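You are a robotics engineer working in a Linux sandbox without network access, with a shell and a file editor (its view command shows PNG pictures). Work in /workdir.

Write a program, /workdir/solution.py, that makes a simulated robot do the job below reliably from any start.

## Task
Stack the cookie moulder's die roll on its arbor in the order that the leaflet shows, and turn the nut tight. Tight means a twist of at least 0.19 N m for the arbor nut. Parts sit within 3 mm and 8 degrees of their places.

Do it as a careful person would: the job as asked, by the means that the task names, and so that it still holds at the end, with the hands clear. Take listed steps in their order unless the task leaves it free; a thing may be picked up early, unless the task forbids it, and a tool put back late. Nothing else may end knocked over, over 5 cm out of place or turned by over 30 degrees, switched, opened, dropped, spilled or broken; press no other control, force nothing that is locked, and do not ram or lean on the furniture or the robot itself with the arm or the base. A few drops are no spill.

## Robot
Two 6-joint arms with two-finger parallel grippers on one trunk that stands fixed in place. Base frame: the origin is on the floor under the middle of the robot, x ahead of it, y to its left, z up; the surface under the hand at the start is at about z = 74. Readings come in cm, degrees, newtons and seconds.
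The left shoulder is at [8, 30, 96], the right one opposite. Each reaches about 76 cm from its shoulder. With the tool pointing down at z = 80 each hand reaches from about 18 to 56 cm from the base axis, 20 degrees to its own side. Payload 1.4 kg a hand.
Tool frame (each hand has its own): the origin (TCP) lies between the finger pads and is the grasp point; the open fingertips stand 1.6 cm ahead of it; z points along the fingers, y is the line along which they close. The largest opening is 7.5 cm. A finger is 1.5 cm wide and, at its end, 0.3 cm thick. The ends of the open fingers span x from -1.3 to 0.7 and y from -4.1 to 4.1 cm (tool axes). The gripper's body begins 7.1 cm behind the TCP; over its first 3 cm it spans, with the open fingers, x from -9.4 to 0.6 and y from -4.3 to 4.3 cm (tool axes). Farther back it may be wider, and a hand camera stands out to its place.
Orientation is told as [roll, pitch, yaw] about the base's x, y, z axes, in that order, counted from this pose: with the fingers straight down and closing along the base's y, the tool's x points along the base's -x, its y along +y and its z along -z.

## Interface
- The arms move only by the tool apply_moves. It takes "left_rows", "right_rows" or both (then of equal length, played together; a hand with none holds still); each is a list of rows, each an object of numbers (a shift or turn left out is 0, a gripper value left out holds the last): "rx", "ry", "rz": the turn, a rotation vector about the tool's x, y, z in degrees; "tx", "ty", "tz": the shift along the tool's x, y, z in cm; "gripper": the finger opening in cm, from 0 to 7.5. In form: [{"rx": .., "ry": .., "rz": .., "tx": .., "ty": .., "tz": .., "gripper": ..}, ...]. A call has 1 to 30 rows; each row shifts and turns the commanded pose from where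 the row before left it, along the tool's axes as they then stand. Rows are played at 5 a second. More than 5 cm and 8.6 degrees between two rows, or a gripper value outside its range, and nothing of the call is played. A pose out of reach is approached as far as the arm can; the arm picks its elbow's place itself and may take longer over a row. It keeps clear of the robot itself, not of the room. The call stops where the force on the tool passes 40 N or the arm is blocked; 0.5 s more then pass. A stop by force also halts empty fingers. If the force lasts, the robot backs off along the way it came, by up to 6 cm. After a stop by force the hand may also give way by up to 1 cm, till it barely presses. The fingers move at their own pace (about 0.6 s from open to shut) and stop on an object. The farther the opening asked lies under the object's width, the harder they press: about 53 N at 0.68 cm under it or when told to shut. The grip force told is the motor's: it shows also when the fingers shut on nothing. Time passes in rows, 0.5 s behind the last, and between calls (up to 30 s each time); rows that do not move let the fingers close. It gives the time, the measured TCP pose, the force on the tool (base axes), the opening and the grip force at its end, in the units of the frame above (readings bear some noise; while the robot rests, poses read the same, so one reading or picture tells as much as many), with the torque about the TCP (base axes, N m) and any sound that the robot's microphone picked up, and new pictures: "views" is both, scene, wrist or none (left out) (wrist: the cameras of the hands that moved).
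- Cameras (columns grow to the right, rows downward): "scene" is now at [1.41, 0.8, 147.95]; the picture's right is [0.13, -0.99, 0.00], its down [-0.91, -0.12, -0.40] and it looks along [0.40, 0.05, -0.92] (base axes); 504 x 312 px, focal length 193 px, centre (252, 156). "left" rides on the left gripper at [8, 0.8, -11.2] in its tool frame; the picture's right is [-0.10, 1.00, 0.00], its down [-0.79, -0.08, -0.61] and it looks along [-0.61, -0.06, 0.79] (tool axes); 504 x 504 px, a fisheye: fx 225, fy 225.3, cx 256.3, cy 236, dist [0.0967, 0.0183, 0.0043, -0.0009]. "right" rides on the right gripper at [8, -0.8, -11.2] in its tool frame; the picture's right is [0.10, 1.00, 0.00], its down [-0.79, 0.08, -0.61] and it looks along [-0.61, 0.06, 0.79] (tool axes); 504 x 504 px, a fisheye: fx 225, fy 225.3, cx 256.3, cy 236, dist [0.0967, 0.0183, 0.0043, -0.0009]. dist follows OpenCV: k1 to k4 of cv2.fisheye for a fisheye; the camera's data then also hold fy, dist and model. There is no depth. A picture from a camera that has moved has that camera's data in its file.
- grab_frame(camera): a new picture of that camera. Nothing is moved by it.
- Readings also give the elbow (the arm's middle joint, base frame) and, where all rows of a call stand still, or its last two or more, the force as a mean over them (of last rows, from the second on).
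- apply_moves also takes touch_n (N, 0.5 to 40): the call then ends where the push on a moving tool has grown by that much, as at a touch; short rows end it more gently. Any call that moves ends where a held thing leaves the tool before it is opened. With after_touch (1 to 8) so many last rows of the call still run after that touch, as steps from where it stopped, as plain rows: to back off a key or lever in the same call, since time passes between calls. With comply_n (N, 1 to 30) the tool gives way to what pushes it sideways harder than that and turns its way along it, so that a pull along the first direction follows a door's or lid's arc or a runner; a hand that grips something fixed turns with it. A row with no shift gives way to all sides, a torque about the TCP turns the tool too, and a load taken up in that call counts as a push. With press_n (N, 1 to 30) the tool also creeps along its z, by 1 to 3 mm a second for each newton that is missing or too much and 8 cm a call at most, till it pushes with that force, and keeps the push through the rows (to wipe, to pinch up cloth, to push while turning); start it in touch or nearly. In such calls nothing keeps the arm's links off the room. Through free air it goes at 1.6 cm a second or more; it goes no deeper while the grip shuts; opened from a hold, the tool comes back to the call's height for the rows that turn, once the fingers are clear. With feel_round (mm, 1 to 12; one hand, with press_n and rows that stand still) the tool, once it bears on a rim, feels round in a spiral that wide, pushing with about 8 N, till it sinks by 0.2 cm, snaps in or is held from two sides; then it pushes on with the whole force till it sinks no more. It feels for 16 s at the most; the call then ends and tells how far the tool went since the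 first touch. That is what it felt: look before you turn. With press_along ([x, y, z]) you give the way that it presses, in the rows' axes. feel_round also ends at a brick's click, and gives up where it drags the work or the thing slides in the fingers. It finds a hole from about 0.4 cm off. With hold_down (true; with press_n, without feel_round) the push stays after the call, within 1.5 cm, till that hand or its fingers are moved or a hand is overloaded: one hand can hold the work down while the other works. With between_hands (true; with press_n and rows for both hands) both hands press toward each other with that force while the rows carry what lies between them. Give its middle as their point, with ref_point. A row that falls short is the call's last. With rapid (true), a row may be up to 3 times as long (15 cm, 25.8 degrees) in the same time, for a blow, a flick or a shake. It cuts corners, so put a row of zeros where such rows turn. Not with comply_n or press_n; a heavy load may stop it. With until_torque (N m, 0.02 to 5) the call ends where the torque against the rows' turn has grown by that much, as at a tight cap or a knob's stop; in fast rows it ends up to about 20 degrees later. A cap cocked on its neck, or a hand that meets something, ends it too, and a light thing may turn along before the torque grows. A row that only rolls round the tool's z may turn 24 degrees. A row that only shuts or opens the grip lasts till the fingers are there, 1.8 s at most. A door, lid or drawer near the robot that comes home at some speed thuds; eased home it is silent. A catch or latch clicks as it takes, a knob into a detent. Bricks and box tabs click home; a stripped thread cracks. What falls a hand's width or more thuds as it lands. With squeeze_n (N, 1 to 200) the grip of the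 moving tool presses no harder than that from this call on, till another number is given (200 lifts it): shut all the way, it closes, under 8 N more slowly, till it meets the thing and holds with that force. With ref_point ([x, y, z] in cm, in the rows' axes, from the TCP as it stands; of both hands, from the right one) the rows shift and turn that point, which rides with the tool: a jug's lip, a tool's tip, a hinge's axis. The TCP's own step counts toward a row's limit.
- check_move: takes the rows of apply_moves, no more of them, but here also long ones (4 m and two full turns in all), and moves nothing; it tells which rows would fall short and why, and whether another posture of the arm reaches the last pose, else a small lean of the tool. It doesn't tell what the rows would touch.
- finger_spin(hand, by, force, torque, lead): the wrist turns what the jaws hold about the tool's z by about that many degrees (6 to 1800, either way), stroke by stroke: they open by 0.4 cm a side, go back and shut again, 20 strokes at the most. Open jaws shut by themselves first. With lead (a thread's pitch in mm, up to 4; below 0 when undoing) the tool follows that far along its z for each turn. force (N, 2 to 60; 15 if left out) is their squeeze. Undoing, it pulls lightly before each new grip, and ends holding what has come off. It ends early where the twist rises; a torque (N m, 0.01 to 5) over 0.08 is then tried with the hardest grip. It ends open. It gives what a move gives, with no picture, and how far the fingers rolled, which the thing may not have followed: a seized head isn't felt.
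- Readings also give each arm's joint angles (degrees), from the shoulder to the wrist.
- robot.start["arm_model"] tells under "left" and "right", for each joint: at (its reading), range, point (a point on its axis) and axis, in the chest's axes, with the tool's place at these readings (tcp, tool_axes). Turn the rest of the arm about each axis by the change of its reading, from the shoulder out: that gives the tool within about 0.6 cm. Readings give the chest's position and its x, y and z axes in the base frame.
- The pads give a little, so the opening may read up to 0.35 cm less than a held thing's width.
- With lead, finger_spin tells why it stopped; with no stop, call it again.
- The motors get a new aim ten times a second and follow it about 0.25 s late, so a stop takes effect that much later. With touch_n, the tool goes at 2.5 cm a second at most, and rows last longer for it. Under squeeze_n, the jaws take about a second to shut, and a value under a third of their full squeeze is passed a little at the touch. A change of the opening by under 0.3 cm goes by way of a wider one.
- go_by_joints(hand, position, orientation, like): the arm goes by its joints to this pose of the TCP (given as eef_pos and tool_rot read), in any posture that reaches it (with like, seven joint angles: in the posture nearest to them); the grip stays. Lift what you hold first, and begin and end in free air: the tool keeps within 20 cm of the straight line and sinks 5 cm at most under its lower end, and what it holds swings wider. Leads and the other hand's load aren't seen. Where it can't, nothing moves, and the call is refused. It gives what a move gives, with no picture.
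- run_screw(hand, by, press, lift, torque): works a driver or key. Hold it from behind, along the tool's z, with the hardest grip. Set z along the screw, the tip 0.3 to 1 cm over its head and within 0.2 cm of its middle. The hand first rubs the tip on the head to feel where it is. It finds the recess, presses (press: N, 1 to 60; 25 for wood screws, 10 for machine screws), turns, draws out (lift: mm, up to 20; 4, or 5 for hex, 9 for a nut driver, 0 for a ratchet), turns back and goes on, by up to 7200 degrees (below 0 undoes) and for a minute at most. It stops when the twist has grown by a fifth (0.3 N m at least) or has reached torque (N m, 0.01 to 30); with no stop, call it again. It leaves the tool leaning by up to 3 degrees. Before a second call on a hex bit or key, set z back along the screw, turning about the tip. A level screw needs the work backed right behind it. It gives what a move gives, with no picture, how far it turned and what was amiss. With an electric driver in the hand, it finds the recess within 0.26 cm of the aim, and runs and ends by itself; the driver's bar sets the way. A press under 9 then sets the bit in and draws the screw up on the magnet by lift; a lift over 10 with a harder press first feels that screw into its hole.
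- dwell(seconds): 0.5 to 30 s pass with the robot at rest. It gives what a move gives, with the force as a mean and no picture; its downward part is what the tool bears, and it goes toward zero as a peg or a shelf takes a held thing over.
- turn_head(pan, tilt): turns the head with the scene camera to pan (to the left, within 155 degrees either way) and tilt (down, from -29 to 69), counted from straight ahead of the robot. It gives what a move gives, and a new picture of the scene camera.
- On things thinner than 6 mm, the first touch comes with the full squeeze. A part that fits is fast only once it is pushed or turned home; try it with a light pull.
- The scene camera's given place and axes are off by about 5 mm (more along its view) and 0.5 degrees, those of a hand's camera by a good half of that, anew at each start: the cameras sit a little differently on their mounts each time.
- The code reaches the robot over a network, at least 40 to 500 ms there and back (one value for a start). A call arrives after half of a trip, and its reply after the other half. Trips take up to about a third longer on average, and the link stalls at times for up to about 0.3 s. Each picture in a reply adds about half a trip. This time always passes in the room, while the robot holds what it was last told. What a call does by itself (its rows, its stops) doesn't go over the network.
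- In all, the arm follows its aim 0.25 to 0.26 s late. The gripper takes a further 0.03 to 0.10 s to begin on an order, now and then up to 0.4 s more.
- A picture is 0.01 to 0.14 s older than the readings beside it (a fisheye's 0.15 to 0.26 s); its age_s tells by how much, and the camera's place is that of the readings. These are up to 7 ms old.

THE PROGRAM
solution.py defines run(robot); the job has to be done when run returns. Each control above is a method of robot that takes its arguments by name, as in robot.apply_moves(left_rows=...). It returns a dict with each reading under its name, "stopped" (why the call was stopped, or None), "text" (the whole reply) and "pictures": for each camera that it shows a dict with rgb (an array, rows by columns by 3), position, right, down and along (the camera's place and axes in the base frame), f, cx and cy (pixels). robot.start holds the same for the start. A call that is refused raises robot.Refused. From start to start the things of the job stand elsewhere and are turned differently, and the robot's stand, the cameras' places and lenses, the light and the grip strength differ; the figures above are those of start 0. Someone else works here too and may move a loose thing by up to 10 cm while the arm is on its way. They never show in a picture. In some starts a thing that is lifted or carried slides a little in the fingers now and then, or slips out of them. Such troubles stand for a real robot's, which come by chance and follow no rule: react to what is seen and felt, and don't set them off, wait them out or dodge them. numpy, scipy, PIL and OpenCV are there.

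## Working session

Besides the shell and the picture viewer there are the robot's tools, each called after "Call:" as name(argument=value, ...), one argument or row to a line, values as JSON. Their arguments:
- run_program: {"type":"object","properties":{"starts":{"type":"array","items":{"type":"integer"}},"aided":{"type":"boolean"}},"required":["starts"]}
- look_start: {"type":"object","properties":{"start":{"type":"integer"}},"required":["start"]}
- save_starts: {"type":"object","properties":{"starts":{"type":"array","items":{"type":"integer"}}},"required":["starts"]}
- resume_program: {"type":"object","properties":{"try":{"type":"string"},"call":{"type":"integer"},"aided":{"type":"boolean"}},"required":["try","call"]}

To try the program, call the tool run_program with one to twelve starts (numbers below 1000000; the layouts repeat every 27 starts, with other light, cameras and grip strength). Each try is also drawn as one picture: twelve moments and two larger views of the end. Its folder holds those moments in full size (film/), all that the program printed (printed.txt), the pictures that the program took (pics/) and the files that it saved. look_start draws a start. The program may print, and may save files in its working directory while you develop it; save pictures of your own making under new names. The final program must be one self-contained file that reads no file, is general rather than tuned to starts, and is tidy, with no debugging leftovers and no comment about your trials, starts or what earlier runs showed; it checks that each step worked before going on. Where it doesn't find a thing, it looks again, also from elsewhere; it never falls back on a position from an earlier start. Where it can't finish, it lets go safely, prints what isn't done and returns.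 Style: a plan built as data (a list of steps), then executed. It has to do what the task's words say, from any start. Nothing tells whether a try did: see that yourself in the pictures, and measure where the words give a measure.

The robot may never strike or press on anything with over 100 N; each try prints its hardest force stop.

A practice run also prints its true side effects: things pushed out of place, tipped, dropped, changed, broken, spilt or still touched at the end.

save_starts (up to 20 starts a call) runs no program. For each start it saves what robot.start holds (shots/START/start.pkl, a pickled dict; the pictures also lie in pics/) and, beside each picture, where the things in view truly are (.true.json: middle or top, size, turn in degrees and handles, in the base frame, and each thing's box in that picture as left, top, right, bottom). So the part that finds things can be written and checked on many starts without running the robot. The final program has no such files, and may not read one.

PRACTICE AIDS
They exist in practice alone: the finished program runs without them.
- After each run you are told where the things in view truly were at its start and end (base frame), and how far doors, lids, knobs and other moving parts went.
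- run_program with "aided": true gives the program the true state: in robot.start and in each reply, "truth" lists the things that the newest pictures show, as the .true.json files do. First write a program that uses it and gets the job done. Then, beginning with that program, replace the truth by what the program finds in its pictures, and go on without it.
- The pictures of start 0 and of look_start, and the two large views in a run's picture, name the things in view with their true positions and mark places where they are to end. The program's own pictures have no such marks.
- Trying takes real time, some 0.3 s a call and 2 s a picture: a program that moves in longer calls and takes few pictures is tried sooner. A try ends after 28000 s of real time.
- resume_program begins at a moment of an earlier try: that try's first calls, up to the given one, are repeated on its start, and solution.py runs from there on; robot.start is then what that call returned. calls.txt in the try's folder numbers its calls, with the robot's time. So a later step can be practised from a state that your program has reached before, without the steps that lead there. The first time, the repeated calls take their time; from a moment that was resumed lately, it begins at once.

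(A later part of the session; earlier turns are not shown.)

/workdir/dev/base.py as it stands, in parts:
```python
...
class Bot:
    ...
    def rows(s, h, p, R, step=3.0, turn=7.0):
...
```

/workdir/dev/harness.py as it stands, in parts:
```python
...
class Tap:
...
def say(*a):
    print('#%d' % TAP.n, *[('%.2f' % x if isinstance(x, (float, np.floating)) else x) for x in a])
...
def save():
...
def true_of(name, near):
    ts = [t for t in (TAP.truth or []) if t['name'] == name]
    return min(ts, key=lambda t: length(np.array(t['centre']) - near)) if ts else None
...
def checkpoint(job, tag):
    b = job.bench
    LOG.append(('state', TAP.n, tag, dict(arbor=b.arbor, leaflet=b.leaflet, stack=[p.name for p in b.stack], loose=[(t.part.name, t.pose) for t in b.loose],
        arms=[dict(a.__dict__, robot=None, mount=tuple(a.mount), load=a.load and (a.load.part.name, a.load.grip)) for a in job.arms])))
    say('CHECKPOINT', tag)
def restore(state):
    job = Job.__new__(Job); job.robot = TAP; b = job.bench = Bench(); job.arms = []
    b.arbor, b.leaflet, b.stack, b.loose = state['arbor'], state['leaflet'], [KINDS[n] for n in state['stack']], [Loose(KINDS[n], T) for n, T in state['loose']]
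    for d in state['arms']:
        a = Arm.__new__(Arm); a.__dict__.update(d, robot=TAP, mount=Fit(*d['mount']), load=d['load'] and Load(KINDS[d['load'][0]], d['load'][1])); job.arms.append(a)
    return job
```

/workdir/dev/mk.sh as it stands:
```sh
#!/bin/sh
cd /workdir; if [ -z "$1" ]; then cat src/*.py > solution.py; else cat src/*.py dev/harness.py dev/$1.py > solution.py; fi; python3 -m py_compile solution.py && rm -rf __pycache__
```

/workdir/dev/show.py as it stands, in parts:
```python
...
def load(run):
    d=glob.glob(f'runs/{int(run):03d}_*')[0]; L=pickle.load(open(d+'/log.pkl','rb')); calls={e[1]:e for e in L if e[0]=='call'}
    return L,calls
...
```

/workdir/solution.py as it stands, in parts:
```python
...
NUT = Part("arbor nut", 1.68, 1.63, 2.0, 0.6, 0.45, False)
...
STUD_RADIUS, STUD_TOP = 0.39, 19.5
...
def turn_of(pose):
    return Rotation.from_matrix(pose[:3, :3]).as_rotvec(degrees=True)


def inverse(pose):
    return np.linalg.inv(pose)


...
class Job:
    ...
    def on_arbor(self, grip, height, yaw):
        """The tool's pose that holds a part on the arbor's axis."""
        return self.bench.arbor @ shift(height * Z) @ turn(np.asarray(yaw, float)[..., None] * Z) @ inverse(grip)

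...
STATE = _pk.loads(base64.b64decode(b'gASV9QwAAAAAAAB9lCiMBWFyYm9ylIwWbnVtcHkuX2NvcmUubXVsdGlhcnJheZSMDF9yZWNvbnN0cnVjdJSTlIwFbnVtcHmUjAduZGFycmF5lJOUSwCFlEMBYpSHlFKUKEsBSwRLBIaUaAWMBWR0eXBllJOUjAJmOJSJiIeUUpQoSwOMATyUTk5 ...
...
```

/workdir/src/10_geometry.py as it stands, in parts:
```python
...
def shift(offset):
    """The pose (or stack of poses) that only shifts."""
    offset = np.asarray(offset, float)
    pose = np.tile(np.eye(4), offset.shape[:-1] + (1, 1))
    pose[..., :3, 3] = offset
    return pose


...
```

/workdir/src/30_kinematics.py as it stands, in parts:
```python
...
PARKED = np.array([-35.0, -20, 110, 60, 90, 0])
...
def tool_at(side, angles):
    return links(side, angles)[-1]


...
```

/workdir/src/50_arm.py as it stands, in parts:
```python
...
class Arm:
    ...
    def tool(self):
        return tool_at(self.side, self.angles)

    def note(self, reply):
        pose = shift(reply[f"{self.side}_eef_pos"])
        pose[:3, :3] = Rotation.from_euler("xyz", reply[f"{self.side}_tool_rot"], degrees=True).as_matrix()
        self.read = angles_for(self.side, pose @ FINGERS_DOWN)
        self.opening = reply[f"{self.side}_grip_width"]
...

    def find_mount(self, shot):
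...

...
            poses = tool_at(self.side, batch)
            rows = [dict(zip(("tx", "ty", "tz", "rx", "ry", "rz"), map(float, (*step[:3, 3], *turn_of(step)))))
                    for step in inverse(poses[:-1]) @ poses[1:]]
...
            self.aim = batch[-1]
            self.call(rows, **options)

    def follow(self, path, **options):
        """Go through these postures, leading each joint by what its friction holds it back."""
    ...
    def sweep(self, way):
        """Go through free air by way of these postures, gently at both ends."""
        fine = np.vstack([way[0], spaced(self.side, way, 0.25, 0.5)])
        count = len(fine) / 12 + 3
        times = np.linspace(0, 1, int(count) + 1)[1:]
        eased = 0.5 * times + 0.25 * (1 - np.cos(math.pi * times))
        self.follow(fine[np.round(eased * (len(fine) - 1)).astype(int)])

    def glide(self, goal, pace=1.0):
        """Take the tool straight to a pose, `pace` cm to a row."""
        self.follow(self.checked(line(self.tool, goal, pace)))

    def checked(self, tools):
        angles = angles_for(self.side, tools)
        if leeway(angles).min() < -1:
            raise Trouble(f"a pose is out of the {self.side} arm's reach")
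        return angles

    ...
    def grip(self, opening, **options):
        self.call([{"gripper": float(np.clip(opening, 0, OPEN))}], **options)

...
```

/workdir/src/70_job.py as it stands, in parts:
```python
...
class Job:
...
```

Call:
run_program(
  starts=[0,27],
  aided=true,
)

```text
start 0: the program ran to its end; ended at 65 s after 41 calls; force stops 0; side effects: wj roll nut is still touched; picture: runs/009_start0/film.png
truly, at the start (base frame, cm): drive gear middle [38.3, -2.3, 74.8], turned -16.0 degrees; spacer middle [34.6, -32.6, 74.6], turned 158.0 degrees; blue die ring middle [31.3, 9.9, 75.5], turned -172.0 degrees; spacer middle [32.6, -13.4, 74.6], turned -168.0 degrees; white die ring middle [43.3, 12.1, 75.5], turned 67.0 degrees; spacer middle [46.1, 2.3, 74.6], turned -102.0 degrees; green die ring middle [54.1, 7.7, 75.5], turned 57.0 degrees; end collar middle [27.5, -4.9, 74.7], turned -168.0 degrees; arbor nut middle [56.8, -15.3, 75.0], turned -145.0 degrees; cocoa cookie middle [38.6, 28.2, 75.8], turned -169.0 degrees; jam cookie middle [38.5, 35.2, 75.8], turned 31.0 degrees; cocoa cookie middle [45.2, 28.3, 75.8], turned 31.0 degrees; cocoa cookie middle [31.9, 28.1, 75.8], turned -147.0 degrees; jam cookie middle [45.2, 35.4, 75.8], turned -73.0 degrees; cookie board middle [45.0, 28.2, 74.5], turned -90.0 degrees; cocoa cookie middle [31.9, 35.1, 75.8], turned 87.0 degrees
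truly, at the end (base frame, cm): drive gear middle [38.3, -2.3, 74.8], turned -16.0 degrees; spacer middle [34.6, -32.6, 74.6], turned 158.0 degrees; blue die ring middle [31.3, 9.9, 75.5], turned -172.0 degrees; spacer middle [32.6, -13.4, 74.6], turned -168.0 degrees; white die ring middle [43.3, 12.1, 75.5], turned 67.0 degrees; spacer middle [46.1, 2.3, 74.6], turned -102.0 degrees; green die ring middle [54.1, 7.7, 75.5], turned 57.0 degrees; end collar middle [27.5, -4.9, 74.7], turned -168.0 degrees; arbor nut middle [47.0, -14.0, 93.8], turned 158.0 degrees; leaflet middle [71.2, -16.7, 87.3], turned -89.0 degrees; stop pin middle [51.0, 43.2, 84.8], turned 180.0 degrees; cocoa cookie middle [31.9, 35.1, 75.8], turned 87.0 degrees; jam cookie middle [38.5, 35.2, 75.8], turned 31.0 degrees; cocoa cookie middle [31.9, 28.1, 75.8], turned -147.0 degrees; cocoa cookie middle [38.6, 28.2, 75.8], turned -169.0 degrees; jam cookie middle [45.2, 35.4, 75.8], turned -73.0 degrees
#2 GRASP arbor nut [ 56.8 -15.3] right 16.14 20 5.68
#5   fit arbor 0.96 tip d [-0.36 -0.22 -0.38] [ 2.9  3.4 -3.7]
#8   fit arbor nut 0.94 d [0.07 0.35 0.15] [ 0.3 -0.3  0. ]
#9   glide 1 [ 55.6  -15.32  78.75] err [0.03 0.   0.25] [ 0.7 -0.1  0.1] F [-3.8, -1.2, 1.7] w 7.51
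#10   fit arbor nut 0.86 d [ 0.24  0.15 -0.03] [-0.1 -0.5 -0. ]
#11   glide 1 [ 56.66 -14.93  76.57] err [0.   0.14 0.28] [ 0.6 -0.1  0. ] F [-3.3, 0.2, 1.5] w 7.51
#14   settle 3 [ 56.66 -14.93  76.37] err [-0.02 -0.06  0.07] [ 0.1  0.  -0.4] F [3.6, 1.0, -0.9] w 7.51
#16   glide 1 [ 54.94 -15.51  82.56] err [-0.35 -0.13 -1.09] [-0.4  1.4 -0. ] F [4.9, 0.9, -1.6] w 3.26
#16 CHECKPOINT held
#18   fit arbor nut 0.93 d [-0.23 -0.09  0.47] [-0.  1. -0.]
#18   fit arbor 0.86 tip d [0.04 0.08 0.04] [-0.1  0.  -0.1]
#18   HELD est-true [-0.11 -0.03  0.13] yaw 26.08 tilt 2.26 2 offset [ 1.8 -2.   2.7 -3.   3.  -3.2]
#19   glide 1 [ 46.77 -14.04  97.97] err [-0.2   0.11 -0.74] [-0.4  1.2  0.2] F [5.1, 2.1, 0.4] w 3.26
#24   settle 5 [ 46.77 -14.04  97.97] err [-0.1   0.1   0.04] [ 0.1  0.1 -0.2] F [2.3, 0.2, 1.1] w 3.26
#25   fit arbor nut 0.89 d [-0.02 -0.03  0.02] [-0.4  0.   0. ]
#25   fit arbor 0.90 tip d [-0.   -0.05  0.09] [0.1 0.  0.1]
#25   HELD est-true [-0.1   0.03  0.  ] yaw 25.76 tilt 0.44 0 offset [ 2.  -1.9  2.8 -3.1  3.2 -3.1]
#25 CHECKPOINT hover
#25 yaw 5.00
#26   glide 1 [ 46.78 -14.02  95.64] err [-0.05  0.05 -0.24] [-0.1  0.3 -0. ] F [7.6, 3.2, 2.4] w 3.26
#34   settle 8 [ 46.78 -14.02  95.54] err [-0.23 -0.16 -0.03] [-0.1  0.4 -0.3] F [6.5, 1.9, 0.8] w 3.26
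#34 CHECKPOINT near
#35 true {'name': 'arbor nut', 'centre': [46.9, -14.0, 94.6], 'size': [3.4, 3.4, 2.0], 'yaw': -141.0, 'tilt': 0, 'foot_top_z': [93.6, 95.6]}
#36   glide 1 [ 46.78 -14.02  94.54] err [-0.23  0.06  0.09] [-0.2  0.4  0.2] F [3.8, 1.0, 6.2] w 3.26
#37 true {'name': 'arbor nut', 'centre': [47.0, -14.0, 93.8], 'size': [3.4, 3.4, 2.0], 'yaw': -141.0, 'tilt': 0, 'foot_top_z': [92.8, 94.8]} 18.78
#38   glide 1 [ 46.84 -13.8   94.54] err [-0.05  0.05  0.13] [-0.3 -0.   0.7] F [-6.9, -3.6, -2.7] w 3.26
#39 true {'name': 'arbor nut', 'centre': [47.0, -14.0, 93.8], 'size': [3.4, 3.4, 2.0], 'yaw': 159.0, 'tilt': 0, 'foot_top_z': [92.8, 94.8]} 18.85
#40   glide 1 [ 46.84 -13.8   96.34] err [-0.02 -0.01 -1.54] [-0.8  1.4 -0.1] F [-6.5, -3.8, -10.9] w 3.26
#41 true {'name': 'arbor nut', 'centre': [47.0, -14.0, 93.8], 'size': [3.4, 3.4, 2.0], 'yaw': 158.0, 'tilt': 0, 'foot_top_z': [92.8, 94.8]} 18.93

start 27: the program ran to its end; ended at 54 s after 38 calls; force stops 0; side effects: wj roll nut is still touched; picture: runs/009_start27/film.png
truly, at the start (base frame, cm): drive gear middle [38.3, -2.3, 74.8], turned -16.0 degrees; spacer middle [34.6, -32.6, 74.6], turned 158.0 degrees; blue die ring middle [31.3, 9.9, 75.5], turned -172.0 degrees; spacer middle [32.6, -13.4, 74.6], turned -168.0 degrees; white die ring middle [43.3, 12.1, 75.5], turned 67.0 degrees; spacer middle [46.1, 2.3, 74.6], turned -102.0 degrees; green die ring middle [54.1, 7.7, 75.5], turned 57.0 degrees; end collar middle [27.5, -4.9, 74.7], turned -168.0 degrees; arbor nut middle [56.8, -15.3, 75.0], turned -145.0 degrees; cocoa cookie middle [38.6, 28.2, 75.8], turned -169.0 degrees; jam cookie middle [38.5, 35.2, 75.8], turned 31.0 degrees; cocoa cookie middle [45.2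, 28.3, 75.8], turned 31.0 degrees; cocoa cookie middle [31.9, 28.1, 75.8], turned -147.0 degrees; jam cookie middle [45.2, 35.4, 75.8], turned -73.0 degrees; cocoa cookie middle [31.9, 35.1, 75.8], turned 87.0 degrees; cookie board middle [45.0, 28.2, 74.5], turned -90.0 degrees
truly, at the end (base frame, cm): drive gear middle [38.3, -2.3, 74.8], turned -16.0 degrees; spacer middle [34.6, -32.6, 74.6], turned 158.0 degrees; blue die ring middle [31.3, 9.9, 75.5], turned -172.0 degrees; spacer middle [32.6, -13.4, 74.6], turned -168.0 degrees; white die ring middle [43.3, 12.1, 75.5], turned 67.0 degrees; spacer middle [46.1, 2.3, 74.6], turned -102.0 degrees; green die ring middle [54.1, 7.7, 75.5], turned 57.0 degrees; end collar middle [27.5, -4.9, 74.7], turned -168.0 degrees; arbor nut middle [47.0, -14.0, 93.8], turned 157.0 degrees; leaflet middle [71.2, -16.7, 87.3], turned -89.0 degrees; stop pin middle [51.0, 43.2, 84.8], turned 180.0 degrees; cocoa cookie middle [31.9, 35.1, 75.8], turned 87.0 degrees; jam cookie middle [38.5, 35.2, 75.8], turned 31.0 degrees; cocoa cookie middle [31.9, 28.1, 75.8], turned -147.0 degrees; cocoa cookie middle [38.6, 28.2, 75.8], turned -169.0 degrees; jam cookie middle [45.2, 35.4, 75.8], turned -73.0 degrees
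#2 GRASP arbor nut [ 56.8 -15.3] right 16.14 20 5.68
#5   fit arbor 0.93 tip d [-0.41 -0.2  -0.33] [ 3.1  3.4 -3.8]
#8   fit arbor nut 0.93 d [ 0.19  0.36 -0.02] [ 0.2 -0.4 -0. ]
#9   glide 1 [ 55.72 -15.31  78.58] err [-0.06  0.04  0.32] [ 0.5  0.  -0. ] F [-6.9, -2.2, 0.9] w 7.49
#10   fit arbor nut 0.85 d [-0.    0.03  0.22] [-0.2  0.1 -0. ]
#11   glide 1 [ 56.54 -15.04  76.65] err [0.03 0.06 0.16] [ 0.3 -0.2  0.2] F [-10.1, -1.9, 1.1] w 7.49
#18   settle 7 [ 56.54 -15.04  76.45] err [0.06 0.05 0.02] [ 0.  -0.  -0.1] F [4.9, 1.0, -1.0] w 7.49
#20   glide 1 [ 54.67 -15.47  82.42] err [-0.37 -0.05 -0.87] [-0.4  1.1  0.1] F [6.8, 1.3, -1.5] w 3.26
#20 CHECKPOINT held
#22   fit arbor nut 0.91 d [0.24 0.09 0.45] [-0.1  0.4 -0. ]
#22   fit arbor 0.91 tip d [0.08 0.11 0.01] [-0.2  0.1  0.1]
#22   HELD est-true [ 0.03 -0.    0.05] yaw 24.83 tilt 1.61 1 offset [ 1.8 -2.   2.7 -3.   3.  -3.2]
#22 CHECKPOINT hover
#22 yaw 5.00
#23   glide 1 [ 46.39 -14.2   95.61] err [-0.21 -0.03 -0.33] [-0.3  0.5  0.1] F [3.7, 1.4, 0.4] w 3.26
#31   settle 8 [ 46.39 -14.2   95.51] err [ 0.03  0.09 -0.16] [ 0.  0. -0.] F [-5.7, -2.8, -2.6] w 3.26
#31 CHECKPOINT near
#32 true {'name': 'arbor nut', 'centre': [47.1, -13.9, 94.6], 'size': [3.4, 3.4, 2.0], 'yaw': -140.0, 'tilt': 1, 'foot_top_z': [93.6, 95.6]}
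#33   glide 1 [ 46.39 -14.2   94.51] err [-0.1  -0.07  0.13] [-0.1  0.2 -0.1] F [7.4, 2.1, 2.0] w 3.26
#34 true {'name': 'arbor nut', 'centre': [47.0, -14.0, 93.8], 'size': [3.4, 3.4, 2.0], 'yaw': -141.0, 'tilt': 0, 'foot_top_z': [92.8, 94.8]} 18.80
#35   glide 1 [ 46.49 -13.55  94.51] err [ 0.02 -0.05  0.14] [-0.1 -0.4  0.2] F [-7.7, -4.5, -3.2] w 3.26
#36 true {'name': 'arbor nut', 'centre': [47.0, -14.0, 93.8], 'size': [3.4, 3.4, 2.0], 'yaw': 158.0, 'tilt': 0, 'foot_top_z': [92.8, 94.8]} 18.87
#37   glide 1 [ 46.49 -13.55  96.31] err [ 0.02  0.01 -1.53] [-0.6  1.2 -0.3] F [-7.2, -5.2, -10.9] w 3.26
#38 true {'name': 'arbor nut', 'centre': [47.0, -14.0, 93.8], 'size': [3.4, 3.4, 2.0], 'yaw': 157.0, 'tilt': 0, 'foot_top_z': [92.8, 94.8]} 18.99
```

```bash
cd /workdir; stat -c '%y %n' runs/009*/{solution.py,printed.txt} runs/010*/{solution.py,printed.txt} | cut -c12-19,36-
```

```text
22:37:39 runs/009_start0/solution.py
22:37:39 runs/009_start27/solution.py
22:39:37 runs/009_start0/printed.txt
22:39:15 runs/009_start27/printed.txtstat: cannot statx 'runs/010*/solution.py': No such file or directory
stat: cannot statx 'runs/010*/printed.txt': No such file or directory
```

```bash
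cd /workdir; python3 - <<'EOF'
p='/workdir/src/50_arm.py'; s=open(p).read()
s=s.replace('''    def play(self, aims, **options):
        """Send the motors through these aims, one row for each."""
        for first in range(0, len(aims), 30):
            batch = np.vstack([self.aim, aims[first:first + 30]])''','''    def play(self, aims, opening=None, **options):
        """Send the motors through these aims, one row for each; the fingers go to `opening` first."""
        for first in range(0, len(aims), 29):
            batch = np.vstack([self.aim, aims[first:first + 29]])''')
s=s.replace('''            self.aim = batch[-1]
''','''            if opening is not None and not first:
                rows.insert(0, {"gripper": opening})
            self.aim = batch[-1]
''')
s=s.replace('''        self.opening = reply[f"{self.side}_grip_width"]
''','''        self.opening = reply[f"{self.side}_grip_width"]
        self.force, self.torque = (np.array(reply[f"{self.side}_{name}"]) for name in ("contact_force", "ft_torque"))
''')
open(p,'w').write(s)
EOF
cat > dev/resume.py <<'EOF'
# usage: resume.py RUNDIR CALL script : builds solution.py with the job's state at that checkpoint
import sys,pickle,base64,glob
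L=pickle.load(open(f'/workdir/runs/{sys.argv[1]}/log.pkl','rb'))
st=[e for e in L if e[0]=='state' and e[1]==int(sys.argv[2])][-1]
src=''.join(open(f).read() for f in sorted(glob.glob('/workdir/src/*.py')))+open('/workdir/dev/harness.py').read()
src+=f"import base64\nSTATE = _pk.loads(base64.b64decode({base64.b64encode(pickle.dumps(st[3]))!r}))\n"+open(f'/workdir/dev/{sys.argv[3]}.py').read()
open('/workdir/solution.py','w').write(src); compile(src,'s','exec'); print(st[:3])
EOF
cat > dev/x3.py <<'EOF'
def run(robot):
    global TAP
    TAP = Tap(robot)
    try:
        job = restore(STATE); arm = job.arms[1]; grip = arm.load.grip; yaw = 5
        def rep(tag, h, y):
            goal = job.on_arbor(grip, h, y); t = true_of(NUT.name, job.bench.arbor[:3, 3])
            say(tag, 'h', float(h), float((inverse(job.bench.arbor) @ arm.tool @ grip)[2, 3]), 'err', (arm.tool[:3, 3] - goal[:3, 3]), turn_of(arm.tool @ inverse(goal)).round(1), 'T', arm.torque, 'w', arm.opening, TAP.last['right_finger_force'], t['centre'][2], t['yaw'], TAP.last['t'])
        def stroke(h0, h1, y0, y1, step=7.5, **k):
            n = int(abs(y1 - y0) / step) + 2
            arm.follow(arm.checked(np.array([job.on_arbor(grip, h, y) for h, y in zip(np.linspace(h0, h1, n), np.linspace(y0, y1, n))]))[1:], **k)
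        h = STUD_TOP - 0.8
        arm.glide(job.on_arbor(grip, h, yaw), 0.3)
        stroke(h, h, yaw, yaw - 85); rep('first', h, yaw - 85)
        seated = 0
        for i in range(30):
            stroke(h, h, yaw - 85, yaw + 85, opening=4.8)
            h1 = max(h - 0.06, 17.4)
            stroke(h, h1, yaw + 85, yaw - 85, opening=0, squeeze_n=10, **({'views': 'wrist'} if i % 4 == 0 or seated else {})); h = h1
            rep('stroke %d' % i, h, yaw - 85)
            if arm.torque[2] > 0.16: seated += 1
            if seated == 2: break
        checkpoint(job, 'seated')
        for squeeze in (15, 25, 40, 200):
            stroke(h, h, yaw - 85 if squeeze == 15 else yaw - 24, yaw, opening=4.8); arm.grip(0, squeeze_n=squeeze)
            for y in range(0, 24, 3):
                stroke(h, h, yaw - y, yaw - y - 3, 1.6, **({'views': 'wrist'} if y == 21 else {})); rep('sq %d y %d' % (squeeze, y + 3), h, yaw - y - 3)
    except Trouble as e:
        say('TROUBLE', e)
    finally:
        save()
EOF
python3 dev/resume.py 009_start0 34 x3
```

```text
('state', 34, 'near')
```

Call:
resume_program(
  try="009_start0",
  call=34,
  aided=true,
)

```text
start 0: the program ran to its end; ended at 491 s after 102 calls; force stops 0; side effects: wj roll nut is still touched; picture: runs/010_start0/film.png
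truly, at the start (base frame, cm): drive gear middle [38.3, -2.3, 74.8], turned -16.0 degrees; spacer middle [34.6, -32.6, 74.6], turned 158.0 degrees; blue die ring middle [31.3, 9.9, 75.5], turned -172.0 degrees; spacer middle [32.6, -13.4, 74.6], turned -168.0 degrees; white die ring middle [43.3, 12.1, 75.5], turned 67.0 degrees; spacer middle [46.1, 2.3, 74.6], turned -102.0 degrees; green die ring middle [54.1, 7.7, 75.5], turned 57.0 degrees; end collar middle [27.5, -4.9, 74.7], turned -168.0 degrees; arbor nut middle [56.8, -15.3, 75.0], turned -145.0 degrees; cocoa cookie middle [38.6, 28.2, 75.8], turned -169.0 degrees; jam cookie middle [38.5, 35.2, 75.8], turned 31.0 degrees; cocoa cookie middle [45.2, 28.3, 75.8], turned 31.0 degrees; cocoa cookie middle [31.9, 28.1, 75.8], turned -147.0 degrees; jam cookie middle [45.2, 35.4, 75.8], turned -73.0 degrees; cookie board middle [45.0, 28.2, 74.5], turned -90.0 degrees; cocoa cookie middle [31.9, 35.1, 75.8], turned 87.0 degrees
truly, at the end (base frame, cm): drive gear middle [38.3, -2.3, 74.8], turned -16.0 degrees; spacer middle [34.6, -32.6, 74.6], turned 158.0 degrees; blue die ring middle [31.3, 9.9, 75.5], turned -172.0 degrees; spacer middle [32.6, -13.4, 74.6], turned -168.0 degrees; white die ring middle [43.3, 12.1, 75.5], turned 67.0 degrees; spacer middle [46.1, 2.3, 74.6], turned -102.0 degrees; green die ring middle [54.1, 7.7, 75.5], turned 57.0 degrees; end collar middle [27.5, -4.9, 74.7], turned -168.0 degrees; arbor nut middle [47.0, -14.0, 92.9], turned -141.0 degrees; leaflet middle [71.2, -16.7, 87.3], turned -89.0 degrees; stop pin middle [51.0, 43.2, 84.8], turned 180.0 degrees; cocoa cookie middle [31.9, 35.1, 75.8], turned 87.0 degrees; jam cookie middle [38.5, 35.2, 75.8], turned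 31.0 degrees; cocoa cookie middle [31.9, 28.1, 75.8], turned -147.0 degrees; cocoa cookie middle [38.6, 28.2, 75.8], turned -169.0 degrees; jam cookie middle [45.2, 35.4, 75.8], turned -73.0 degrees
T [ 0.1 -0.1  0.3] w 3.31 29.10 92.90 -141.00 460.70
#79 sq 25 y 15 h 17.40 16.45 err [-0.5  -0.26 -0.95] [1.2 1.3 1.6] T [ 0.14 -0.07  0.36] w 3.29 27.40 92.90 -141.00 461.90
#80 sq 25 y 18 h 17.40 16.45 err [-0.49 -0.27 -0.94] [1.1 1.1 3. ] T [0.   0.07 0.57] w 3.29 27.60 92.90 -141.00 463.00
#81 sq 25 y 21 h 17.40 16.45 err [-0.37 -0.26 -0.94] [1.3 1.  0.8] T [-0.02  0.03  0.23] w 3.26 25.40 92.90 -141.00 464.20
#82 sq 25 y 24 h 17.40 16.46 err [-0.26 -0.16 -0.94] [1.5 0.7 0.6] T [ 0.15 -0.06  0.17] w 3.22 23.70 92.90 -141.00 465.30
#85 sq 40 y 3 h 17.40 16.50 err [-0.47 -0.3  -0.9 ] [1.  1.2 2.7] T [0.13 0.06 0.64] w 3.24 36.50 92.90 -141.00 469.80
#86 sq 40 y 6 h 17.40 16.45 err [-0.43 -0.39 -0.95] [0.7 1.1 3.4] T [ 0.01 -0.14  0.48] w 3.26 36.60 92.90 -141.00 471.00
#87 sq 40 y 9 h 17.40 16.47 err [-0.44 -0.35 -0.93] [0.6 1.1 3.3] T [ 0.06 -0.13  0.63] w 3.28 38.30 92.90 -141.00 472.10
#88 sq 40 y 12 h 17.40 16.43 err [-0.44 -0.34 -0.97] [0.5 1.2 2.5] T [-0.15  0.03  0.31] w 3.28 38.40 92.90 -141.00 473.30
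#89 sq 40 y 15 h 17.40 16.42 err [-0.49 -0.29 -0.97] [0.8 1.3 2.3] T [ 0.05 -0.02  0.42] w 3.26 37.30 92.90 -141.00 474.50
#90 sq 40 y 18 h 17.40 16.43 err [-0.51 -0.27 -0.97] [0.7 1.2 3.4] T [0.07 0.05 0.57] w 3.28 37.90 92.90 -141.00 475.60
#91 sq 40 y 21 h 17.40 16.42 err [-0.42 -0.25 -0.97] [1.  1.2 1.9] T [-0.01  0.13  0.33] w 3.26 37.00 92.90 -141.00 476.80
#92 sq 40 y 24 h 17.40 16.44 err [-0.28 -0.19 -0.95] [1.2 1.  1. ] T [ 0.12 -0.06  0.23] w 3.22 35.30 92.90 -141.00 477.90
#95 sq 200 y 3 h 17.40 16.42 err [-0.36 -0.29 -0.97] [1.1 1.1 2.7] T [ 0.19 -0.07  0.58] w 3.22 53.10 92.90 -141.00 482.70
#96 sq 200 y 6 h 17.40 16.43 err [-0.33 -0.32 -0.97] [0.9 0.9 4.6] T [ 0.15 -0.03  0.8 ] w 3.22 53.20 92.90 -141.00 483.90
#97 sq 200 y 9 h 17.40 16.43 err [-0.28 -0.34 -0.97] [0.3 0.9 4.6] T [-0.09  0.07  0.82] w 3.22 52.60 92.90 -141.00 485.00
#98 sq 200 y 12 h 17.40 16.40 err [-0.34 -0.32 -0.99] [0.2 0.9 4.2] T [ 0.01 -0.16  0.76] w 3.26 53.10 92.90 -141.00 486.20
#99 sq 200 y 15 h 17.40 16.37 err [-0.46 -0.33 -1.03] [0.6 1.2 3.4] T [-0.01 -0.13  0.56] w 3.26 53.00 92.90 -141.00 487.30
#100 sq 200 y 18 h 17.40 16.40 err [-0.48 -0.34 -1.  ] [0.5 1.4 4.3] T [0.1  0.02 0.9 ] w 3.24 52.80 92.90 -141.00 488.40
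#101 sq 200 y 21 h 17.40 16.38 err [-0.51 -0.31 -1.01] [0.5 1.6 5.2] T [0.16 0.02 0.94] w 3.26 52.50 92.90 -141.00 489.60
#102 sq 200 y 24 h 17.40 16.42 err [-0.33 -0.21 -0.97] [1.1 0.9 1.3] T [0.04 0.25 0.31] w 3.20 51.30 92.90 -141.00 490.70
```

```bash
cd /workdir; ls runs; head -32 runs/010*/printed.txt | cut -c1-170
```

```text
003_start5
004_start0
005_start0
006_start0
007_start0
008_start0
009_start0
009_start27
010_start0
#2 first h 18.70 18.97 err [0.1  0.05 0.27] [ 0.  -0.4  0.5] T [-0.17  0.17  0.1 ] w 3.26 35.20 93.80 133.00 57.40
#4 stroke 0 h 18.64 18.58 err [ 0.11 -0.16 -0.06] [-0.5 -0.4 -0.1] T [ 0.08 -0.09  0.13] w 3.38 6.50 93.70 -36.00 69.90
#6 stroke 1 h 18.58 18.50 err [ 0.12 -0.17 -0.08] [-0.3 -0.4  0. ] T [ 0.06 -0.03  0.08] w 3.28 7.70 93.60 160.00 82.30
#8 stroke 2 h 18.52 18.44 err [ 0.11 -0.01 -0.08] [ 0.2 -0.5  0.4] T [0.1  0.12 0.04] w 3.37 10.00 93.50 -10.00 94.80
#10 stroke 3 h 18.46 18.28 err [ 0.14 -0.07 -0.18] [ 0.1 -0.6  0. ] T [0.09 0.03 0.11] w 3.35 9.80 93.50 -177.00 107.30
#12 stroke 4 h 18.40 17.94 err [-0.01  0.04 -0.46] [ 0.2 -0.1  0.1] T [ 0.08 -0.04  0.08] w 3.28 11.70 93.40 11.00 120.00
#14 stroke 5 h 18.34 17.91 err [ 0.04  0.   -0.43] [ 0.2 -0.   0.2] T [ 0.11 -0.05  0.06] w 3.37 10.10 93.30 -158.00 132.60
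#16 stroke 6 h 18.28 17.85 err [ 0.05 -0.09 -0.43] [ 0.2 -0.2  0.1] T [ 0.1  -0.02  0.08] w 3.33 9.60 93.30 35.00 145.10
#18 stroke 7 h 18.22 17.71 err [ 0.02 -0.   -0.51] [ 0.6 -0.2  0.1] T [ 0.07 -0.09  0.11] w 3.31 10.10 93.20 -136.00 157.70
#20 stroke 8 h 18.16 17.62 err [ 0.05  0.08 -0.54] [ 0.7 -0.2  0.1] T [0.01 0.   0.06] w 3.37 11.20 93.10 54.00 170.20
#22 stroke 9 h 18.10 17.58 err [-0.02  0.01 -0.52] [ 0.8 -0.4  0.4] T [0.07 0.05 0.07] w 3.28 8.40 93.10 -109.00 182.80
#24 stroke 10 h 18.04 17.41 err [ 0.04  0.08 -0.63] [ 0.7 -0.2  0.2] T [ 0.11 -0.04  0.05] w 3.37 11.20 93.00 81.00 195.40
#26 stroke 11 h 17.98 17.27 err [-0.01  0.17 -0.7 ] [ 1.  -0.3  0.3] T [0.1  0.   0.05] w 3.35 12.20 92.90 -86.00 207.90
#28 stroke 12 h 17.92 17.14 err [-0.02  0.02 -0.78] [ 0.8 -0.3  0.6] T [ 0.08 -0.04  0.2 ] w 3.31 8.10 92.90 -135.00 220.60
#30 stroke 13 h 17.86 17.05 err [-0.19  0.37 -0.81] [1.5 0.1 0.6] T [ 0.11 -0.05  0.07] w 3.29 8.50 92.90 -141.00 233.20
#32 stroke 14 h 17.80 16.95 err [-0.07  0.15 -0.84] [ 1.4 -0.3  0.2] T [ 0.1  -0.04  0.06] w 3.29 7.20 92.90 -141.00 245.90
#34 stroke 15 h 17.74 16.80 err [-0.21  0.35 -0.94] [1.4 0.3 0.4] T [ 0.16 -0.14 -0.02] w 3.29 7.60 92.90 -141.00 258.60
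#36 stroke 16 h 17.68 16.61 err [-0.05 -0.1  -1.06] [ 0.6 -0.   0. ] T [ 0.1  -0.17  0.02] w 3.26 6.60 92.90 -141.00 271.30
#38 stroke 17 h 17.62 16.59 err [-0.22  0.36 -1.02] [1.9 0.3 0.3] T [ 0.12 -0.02  0.1 ] w 3.28 8.00 92.90 -141.00 283.90
#40 stroke 18 h 17.56 16.29 err [-0.26  0.32 -1.27] [1.9 0.3 0.3] T [-0.05 -0.08  0.11] w 3.24 9.60 92.90 -141.00 296.50
#42 stroke 19 h 17.50 16.29 err [-0.25  0.35 -1.21] [1.9 0.5 0.1] T [ 0.05 -0.07  0.15] w 3.24 6.30 92.90 -141.00 309.10
#44 stroke 20 h 17.44 16.28 err [-0.17  0.18 -1.15] [1.8 0.3 0. ] T [ 0.21 -0.15 -0.1 ] w 3.22 10.10 92.90 -141.00 322.20
#46 stroke 21 h 17.40 16.24 err [-0.22  0.32 -1.16] [1.9 0.4 0.5] T [-0.04 -0.03  0.11] w 3.24 7.30 92.90 -141.00 334.80
#48 stroke 22 h 17.40 16.17 err [-0.2   0.25 -1.23] [2.1 0.1 0.3] T [ 0.12 -0.07  0.09] w 3.24 7.10 92.90 -141.00 347.80
#50 stroke 23 h 17.40 16.31 err [-0.16  0.37 -1.08] [2.4 0.3 0.4] T [0.1  0.05 0.12] w 3.24 8.40 92.90 -141.00 360.70
#52 stroke 24 h 17.40 16.30 err [-0.22  0.29 -1.09] [2.3 0.2 0.3] T [ 0.15 -0.05  0.08] w 3.24 9.40 92.90 -141.00 373.60
#54 stroke 25 h 17.40 16.30 err [-0.2   0.21 -1.09] [2.1 0.4 0.4] T [ 0.15 -0.11  0.04] w 3.24 6.60 92.90 -141.00 386.10
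#56 stroke 26 h 17.40 16.32 err [-0.12  0.08 -1.08] [ 2.   0.2 -0.2] T [ 0.18 -0.08  0.07] w 3.22 5.30 92.90 -141.00 398.70
#58 stroke 27 h 17.40 16.33 err [-0.26  0.33 -1.06] [2.4 0.4 0.5] T [0.   0.   0.12] w 3.26 6.00 92.90 -141.00 411.30
#60 stroke 28 h 17.40 16.33 err [-0.15  0.18 -1.06] [2.1 0.5 0. ] T [ 0.15 -0.06  0.05] w 3.24 6.00 92.90 -141.00 424.10
#62 stroke 29 h 17.40 16.43 err [-0.01 -0.07 -0.96] [ 2.3 -0.  -0.1] T [ 0.06 -0.05  0.07] w 3.22 9.50 92.90 -141.00 437.40
#62 CHECKPOINT seated
```

```bash
cd /workdir; cat > dev/t6.py <<'EOF'
exec(open('dev/show.py').read().split("if __name__")[0])
L,calls=load(10)
for e in L:
    if e[0]=='aim' and (e[1]<=22 or 57<=e[1]<=66):
        A,R=tool_at('right',e[4]),tool_at('right',e[6]); r=calls[e[1]][4]
        print(e[1],e[3],'lag',e[4]-e[6],'read-aim',R[:3,3]-A[:3,3],turn_of(R@inverse(A)).round(1),r['right_contact_force'],e[6].round(0))
print(calls[4][4]['text'])
EOF
python3 dev/t6.py
```

```text
1 4 lag [ 0.12  0.54  0.84 -1.61  0.26 -0.32] read-aim [-0.28 -0.09  0.73] [ 0.2  0.3 -0.3] [-1.5, -1.0, 3.1] [19. 30. 74. 58. 87.  4.]
2 12 lag [0.14 0.75 0.01 0.31 0.27 0.87] read-aim [0.1  0.01 0.55] [ 0.6 -0.7  0.7] [2.8, 1.2, 2.4] [ 22.  41.  56.  84. 107.  90.]
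3 24 lag [-0.29  0.44 -0.12  0.66 -0.54 -0.61] read-aim [0.16 0.12 0.24] [-0.3 -0.9 -0.3] [3.5, 1.5, 1.6] [ 17.  41.  56.  84.  67. -83.]
4 24 lag [ 0.21  0.62 -0.56  0.56 -0.22  0.32] read-aim [ 0.1  -0.2   0.21] [-0.  -0.6  0.1] [-7.6, -4.2, 0.1] [ 22.  41.  56.  84. 108.  91.]
5 25 lag [-0.19  0.61 -0.22  0.53 -0.52 -0.67] read-aim [0.1  0.02 0.32] [-0.3 -0.8 -0.4] [-9.4, -0.7, -2.3] [ 17.  41.  56.  84.  67. -83.]
6 24 lag [ 0.31  0.86 -0.98  0.99 -0.02  0.49] read-aim [ 0.12 -0.21  0.2 ] [ 0.3 -0.7  0.2] [-5.5, -3.2, 0.1] [ 22.  41.  57.  83. 107.  91.]
7 25 lag [-0.11  0.66 -0.59  0.54 -0.6  -0.39] read-aim [ 0.02 -0.09  0.2 ] [-0.5 -0.6 -0.2] [-7.5, -1.9, -2.0] [ 17.  41.  56.  84.  67. -84.]
8 24 lag [ 0.25  1.15 -1.44  1.56  0.37  0.84] read-aim [ 0.11 -0.04  0.2 ] [ 0.7 -0.8  0.5] [2.5, 0.4, 1.3] [ 22.  40.  57.  83. 107.  90.]
9 25 lag [-0.09  0.96 -1.24  1.14 -0.44 -0.28] read-aim [ 0.04 -0.05  0.14] [-0.2 -0.9 -0.2] [-8.3, -1.1, -3.2] [ 17.  41.  57.  83.  67. -84.]
10 24 lag [ 0.31  1.07 -1.55  1.63  0.27  0.48] read-aim [ 0.15 -0.1   0.1 ] [ 0.6 -0.8  0.1] [2.2, -0.1, 0.3] [ 22.  41.  58.  82. 107.  91.]
11 25 lag [-0.07  0.78 -1.31  1.52 -0.55 -0.41] read-aim [ 0.17 -0.06 -0.03] [-0.3 -1.  -0.3] [0.6, 0.1, 1.2] [ 17.  41.  58.  82.  67. -84.]
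12 24 lag [ 0.22  0.95 -1.96  1.78  0.58  0.48] read-aim [ 0.    0.01 -0.17] [ 0.8 -0.4  0.2] [-8.1, -3.6, 0.8] [ 22.  41.  58.  82. 107.  91.]
13 25 lag [-0.11  0.84 -1.49  1.63 -0.64 -0.62] read-aim [ 0.13 -0.07 -0.07] [-0.4 -0.9 -0.5] [-2.0, 0.0, -0.9] [ 17.  41.  58.  82.  67. -83.]
14 24 lag [ 0.29  0.74 -1.53  1.52  0.57  0.63] read-aim [ 0.05 -0.03 -0.14] [ 0.7 -0.3  0.3] [-6.2, -3.9, -0.1] [ 22.  41.  58.  82. 107.  91.]
15 25 lag [-0.03  0.94 -1.77  1.53 -0.3  -0.52] read-aim [-0.02 -0.07 -0.1 ] [-0.2 -0.6 -0.4] [-6.4, -0.8, -2.3] [ 17.  41.  58.  82.  67. -83.]
16 24 lag [ 0.4   1.07 -2.09  1.95  0.57  0.7 ] read-aim [ 0.06 -0.12 -0.14] [ 0.8 -0.5  0.3] [-7.4, -4.3, 1.3] [ 22.  40.  59.  82. 107.  91.]
17 25 lag [ 0.11  1.22 -2.41  1.93 -0.32 -0.41] read-aim [-0.04 -0.19 -0.17] [-0.1 -0.7 -0.5] [-9.1, -2.0, -2.9] [ 17.  40.  59.  81.  67. -84.]
18 24 lag [ 0.4   1.16 -2.39  2.24  0.87  0.63] read-aim [ 0.04 -0.03 -0.21] [ 1.1 -0.4  0.2] [-7.4, -4.4, -0.6] [ 22.  40.  59.  81. 107.  91.]
19 25 lag [ 0.17  1.04 -2.21  1.87 -0.52 -0.34] read-aim [ 0.04 -0.28 -0.24] [-0.3 -0.7 -0.5] [-8.6, -1.6, -3.1] [ 17.  40.  59.  81.  67. -84.]
20 24 lag [ 0.36  1.11 -2.38  2.37  0.97  0.62] read-aim [ 0.07  0.05 -0.24] [ 1.3 -0.5  0.2] [0.0, -0.8, -0.1] [ 22.  40.  59.  81. 106.  91.]
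21 25 lag [ 0.19  0.84 -1.73  1.49 -0.31 -0.27] read-aim [ 0.05 -0.23 -0.16] [-0.2 -0.6 -0.4] [1.7, 0.6, 0.3] [ 17.  41.  59.  82.  67. -84.]
22 24 lag [ 0.4   1.63 -3.2   2.95  0.97  0.93] read-aim [ 0.01 -0.02 -0.22] [ 1.3 -0.7  0.5] [-4.9, -2.9, 0.6] [ 22.  40.  60.  80. 106.  90.]
57 25 lag [ 0.97  1.95 -4.54  2.83  0.23 -0.11] read-aim [-0.3  -0.77 -0.55] [ 0.3 -0.1 -1.1] [-9.0, -1.4, -3.4] [ 16.  39.  64.  78.  66. -84.]
58 24 lag [ 0.59  1.75 -4.54  4.16  2.77  1.22] read-aim [-0.21  0.32 -0.73] [3.  0.1 0.5] [-4.3, -0.5, 0.1] [ 21.  40.  64.  77. 105.  90.]
59 25 lag [ 1.03  1.7  -4.13  2.73  0.2   0.2 ] read-aim [-0.15 -0.79 -0.56] [ 0.3 -0.3 -0.9] [-5.4, 0.0, -1.3] [ 16.  40.  63.  79.  66. -84.]
60 24 lag [ 0.76  1.38 -3.93  3.65  2.57  0.92] read-aim [-0.11  0.16 -0.73] [2.7 0.2 0.1] [-4.4, -1.3, 0.1] [ 21.  40.  63.  78. 105.  90.]
61 25 lag [ 1.13  1.55 -3.96  2.5   0.14 -0.  ] read-aim [-0.17 -0.89 -0.59] [ 0.2 -0.  -1.1] [-9.6, -1.9, -3.3] [ 16.  40.  63.  79.  66. -84.]
62 24 lag [ 1.12  1.96 -4.66  4.44  2.57  1.14] read-aim [ 0.04 -0.08 -0.63] [ 2.9 -0.4 -0.1] [-1.4, 0.1, 0.6] [ 21.  39.  64.  77. 105.  90.]
63 13 lag [ 1.18 -0.15 -2.85  1.63  0.42 -0.05] read-aim [-0.33 -0.92 -1.42] [-0.   1.4 -1.1] [2.6, 2.0, -0.4] [18. 29. 81. 52. 86.  3.]
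64 1 lag [ 0.86 -0.23 -2.78  1.54  1.89 -0.17] read-aim [-0.57 -0.29 -1.41] [ 1.3  2.  -0.4] [0.0, 1.5, 0.3] [18. 29. 81. 52. 85.  3.]
65 2 lag [ 1.17  1.03 -3.45  2.38  2.7   1.59] read-aim [-0.42 -0.38 -0.78] [2.  0.6 1.2] [-4.2, -0.6, 0.0] [19. 30. 80. 52. 86.  5.]
66 2 lag [ 1.21  0.95 -3.29  2.16  2.87  1.75] read-aim [-0.45 -0.39 -0.76] [2.1 0.8 1.3] [-4.5, -1.1, 0.6] [19. 30. 80. 53. 87.  8.]
t: 69.9
left_eef_pos: [27.0, 44.95, 103.89]
left_tool_rot: [0.0, -30.6, 35.8]
left_contact_force: [0.1, 0.2, -0.3]
left_ft_torque: [0.04, 0.01, 0.07]
left_grip_width: 7.51
left_finger_force: 0.1
left_joint angles: [-35.4, -20.3, 0.0, 110.2, 59.5, 90.2, 0.4]
left_elbow: [0.2, 25.78, 120.8]
right_eef_pos: [47.15, -14.47, 94.18]
right_tool_rot: [-0.9, -17.7, -68.9]
right_contact_force: [-7.6, -4.2, 0.1]
right_ft_torque: [0.08, -0.09, 0.13]
right_grip_width: 3.38
right_finger_force: 6.5
right_joint angles: [21.8, 41.1, 0.0, 56.1, 84.0, 107.7, 91.0]
right_elbow: [23.97, -22.8, 115.92]
right joints allow a turn about the tool's z of: [20.0, -20.0]
chest position: [-0.0, 0.0, 96.0]
chest axes: [[1.0, 0.0, 0.0], [0.0, 1.0, 0.0], [0.0, 0.0, 1.0]]
head pan, tilt: [7.6, 66.2]
```

```bash
cd /workdir; cat > dev/x4.py <<'EOF'
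def run(robot):
    global TAP
    TAP = Tap(robot)
    try:
        job = Job(TAP)
        for a in job.arms:
            a.glide(shift(10 * Z) @ a.tool, 2.5)
            a.sweep([a.angles, PARKED])
        TAP.turn_head(pan=0, tilt=62)
    except Trouble as e:
        say('TROUBLE', e)
    finally:
        save()
EOF
dev/mk.sh x4
```

```text
(no output)
```

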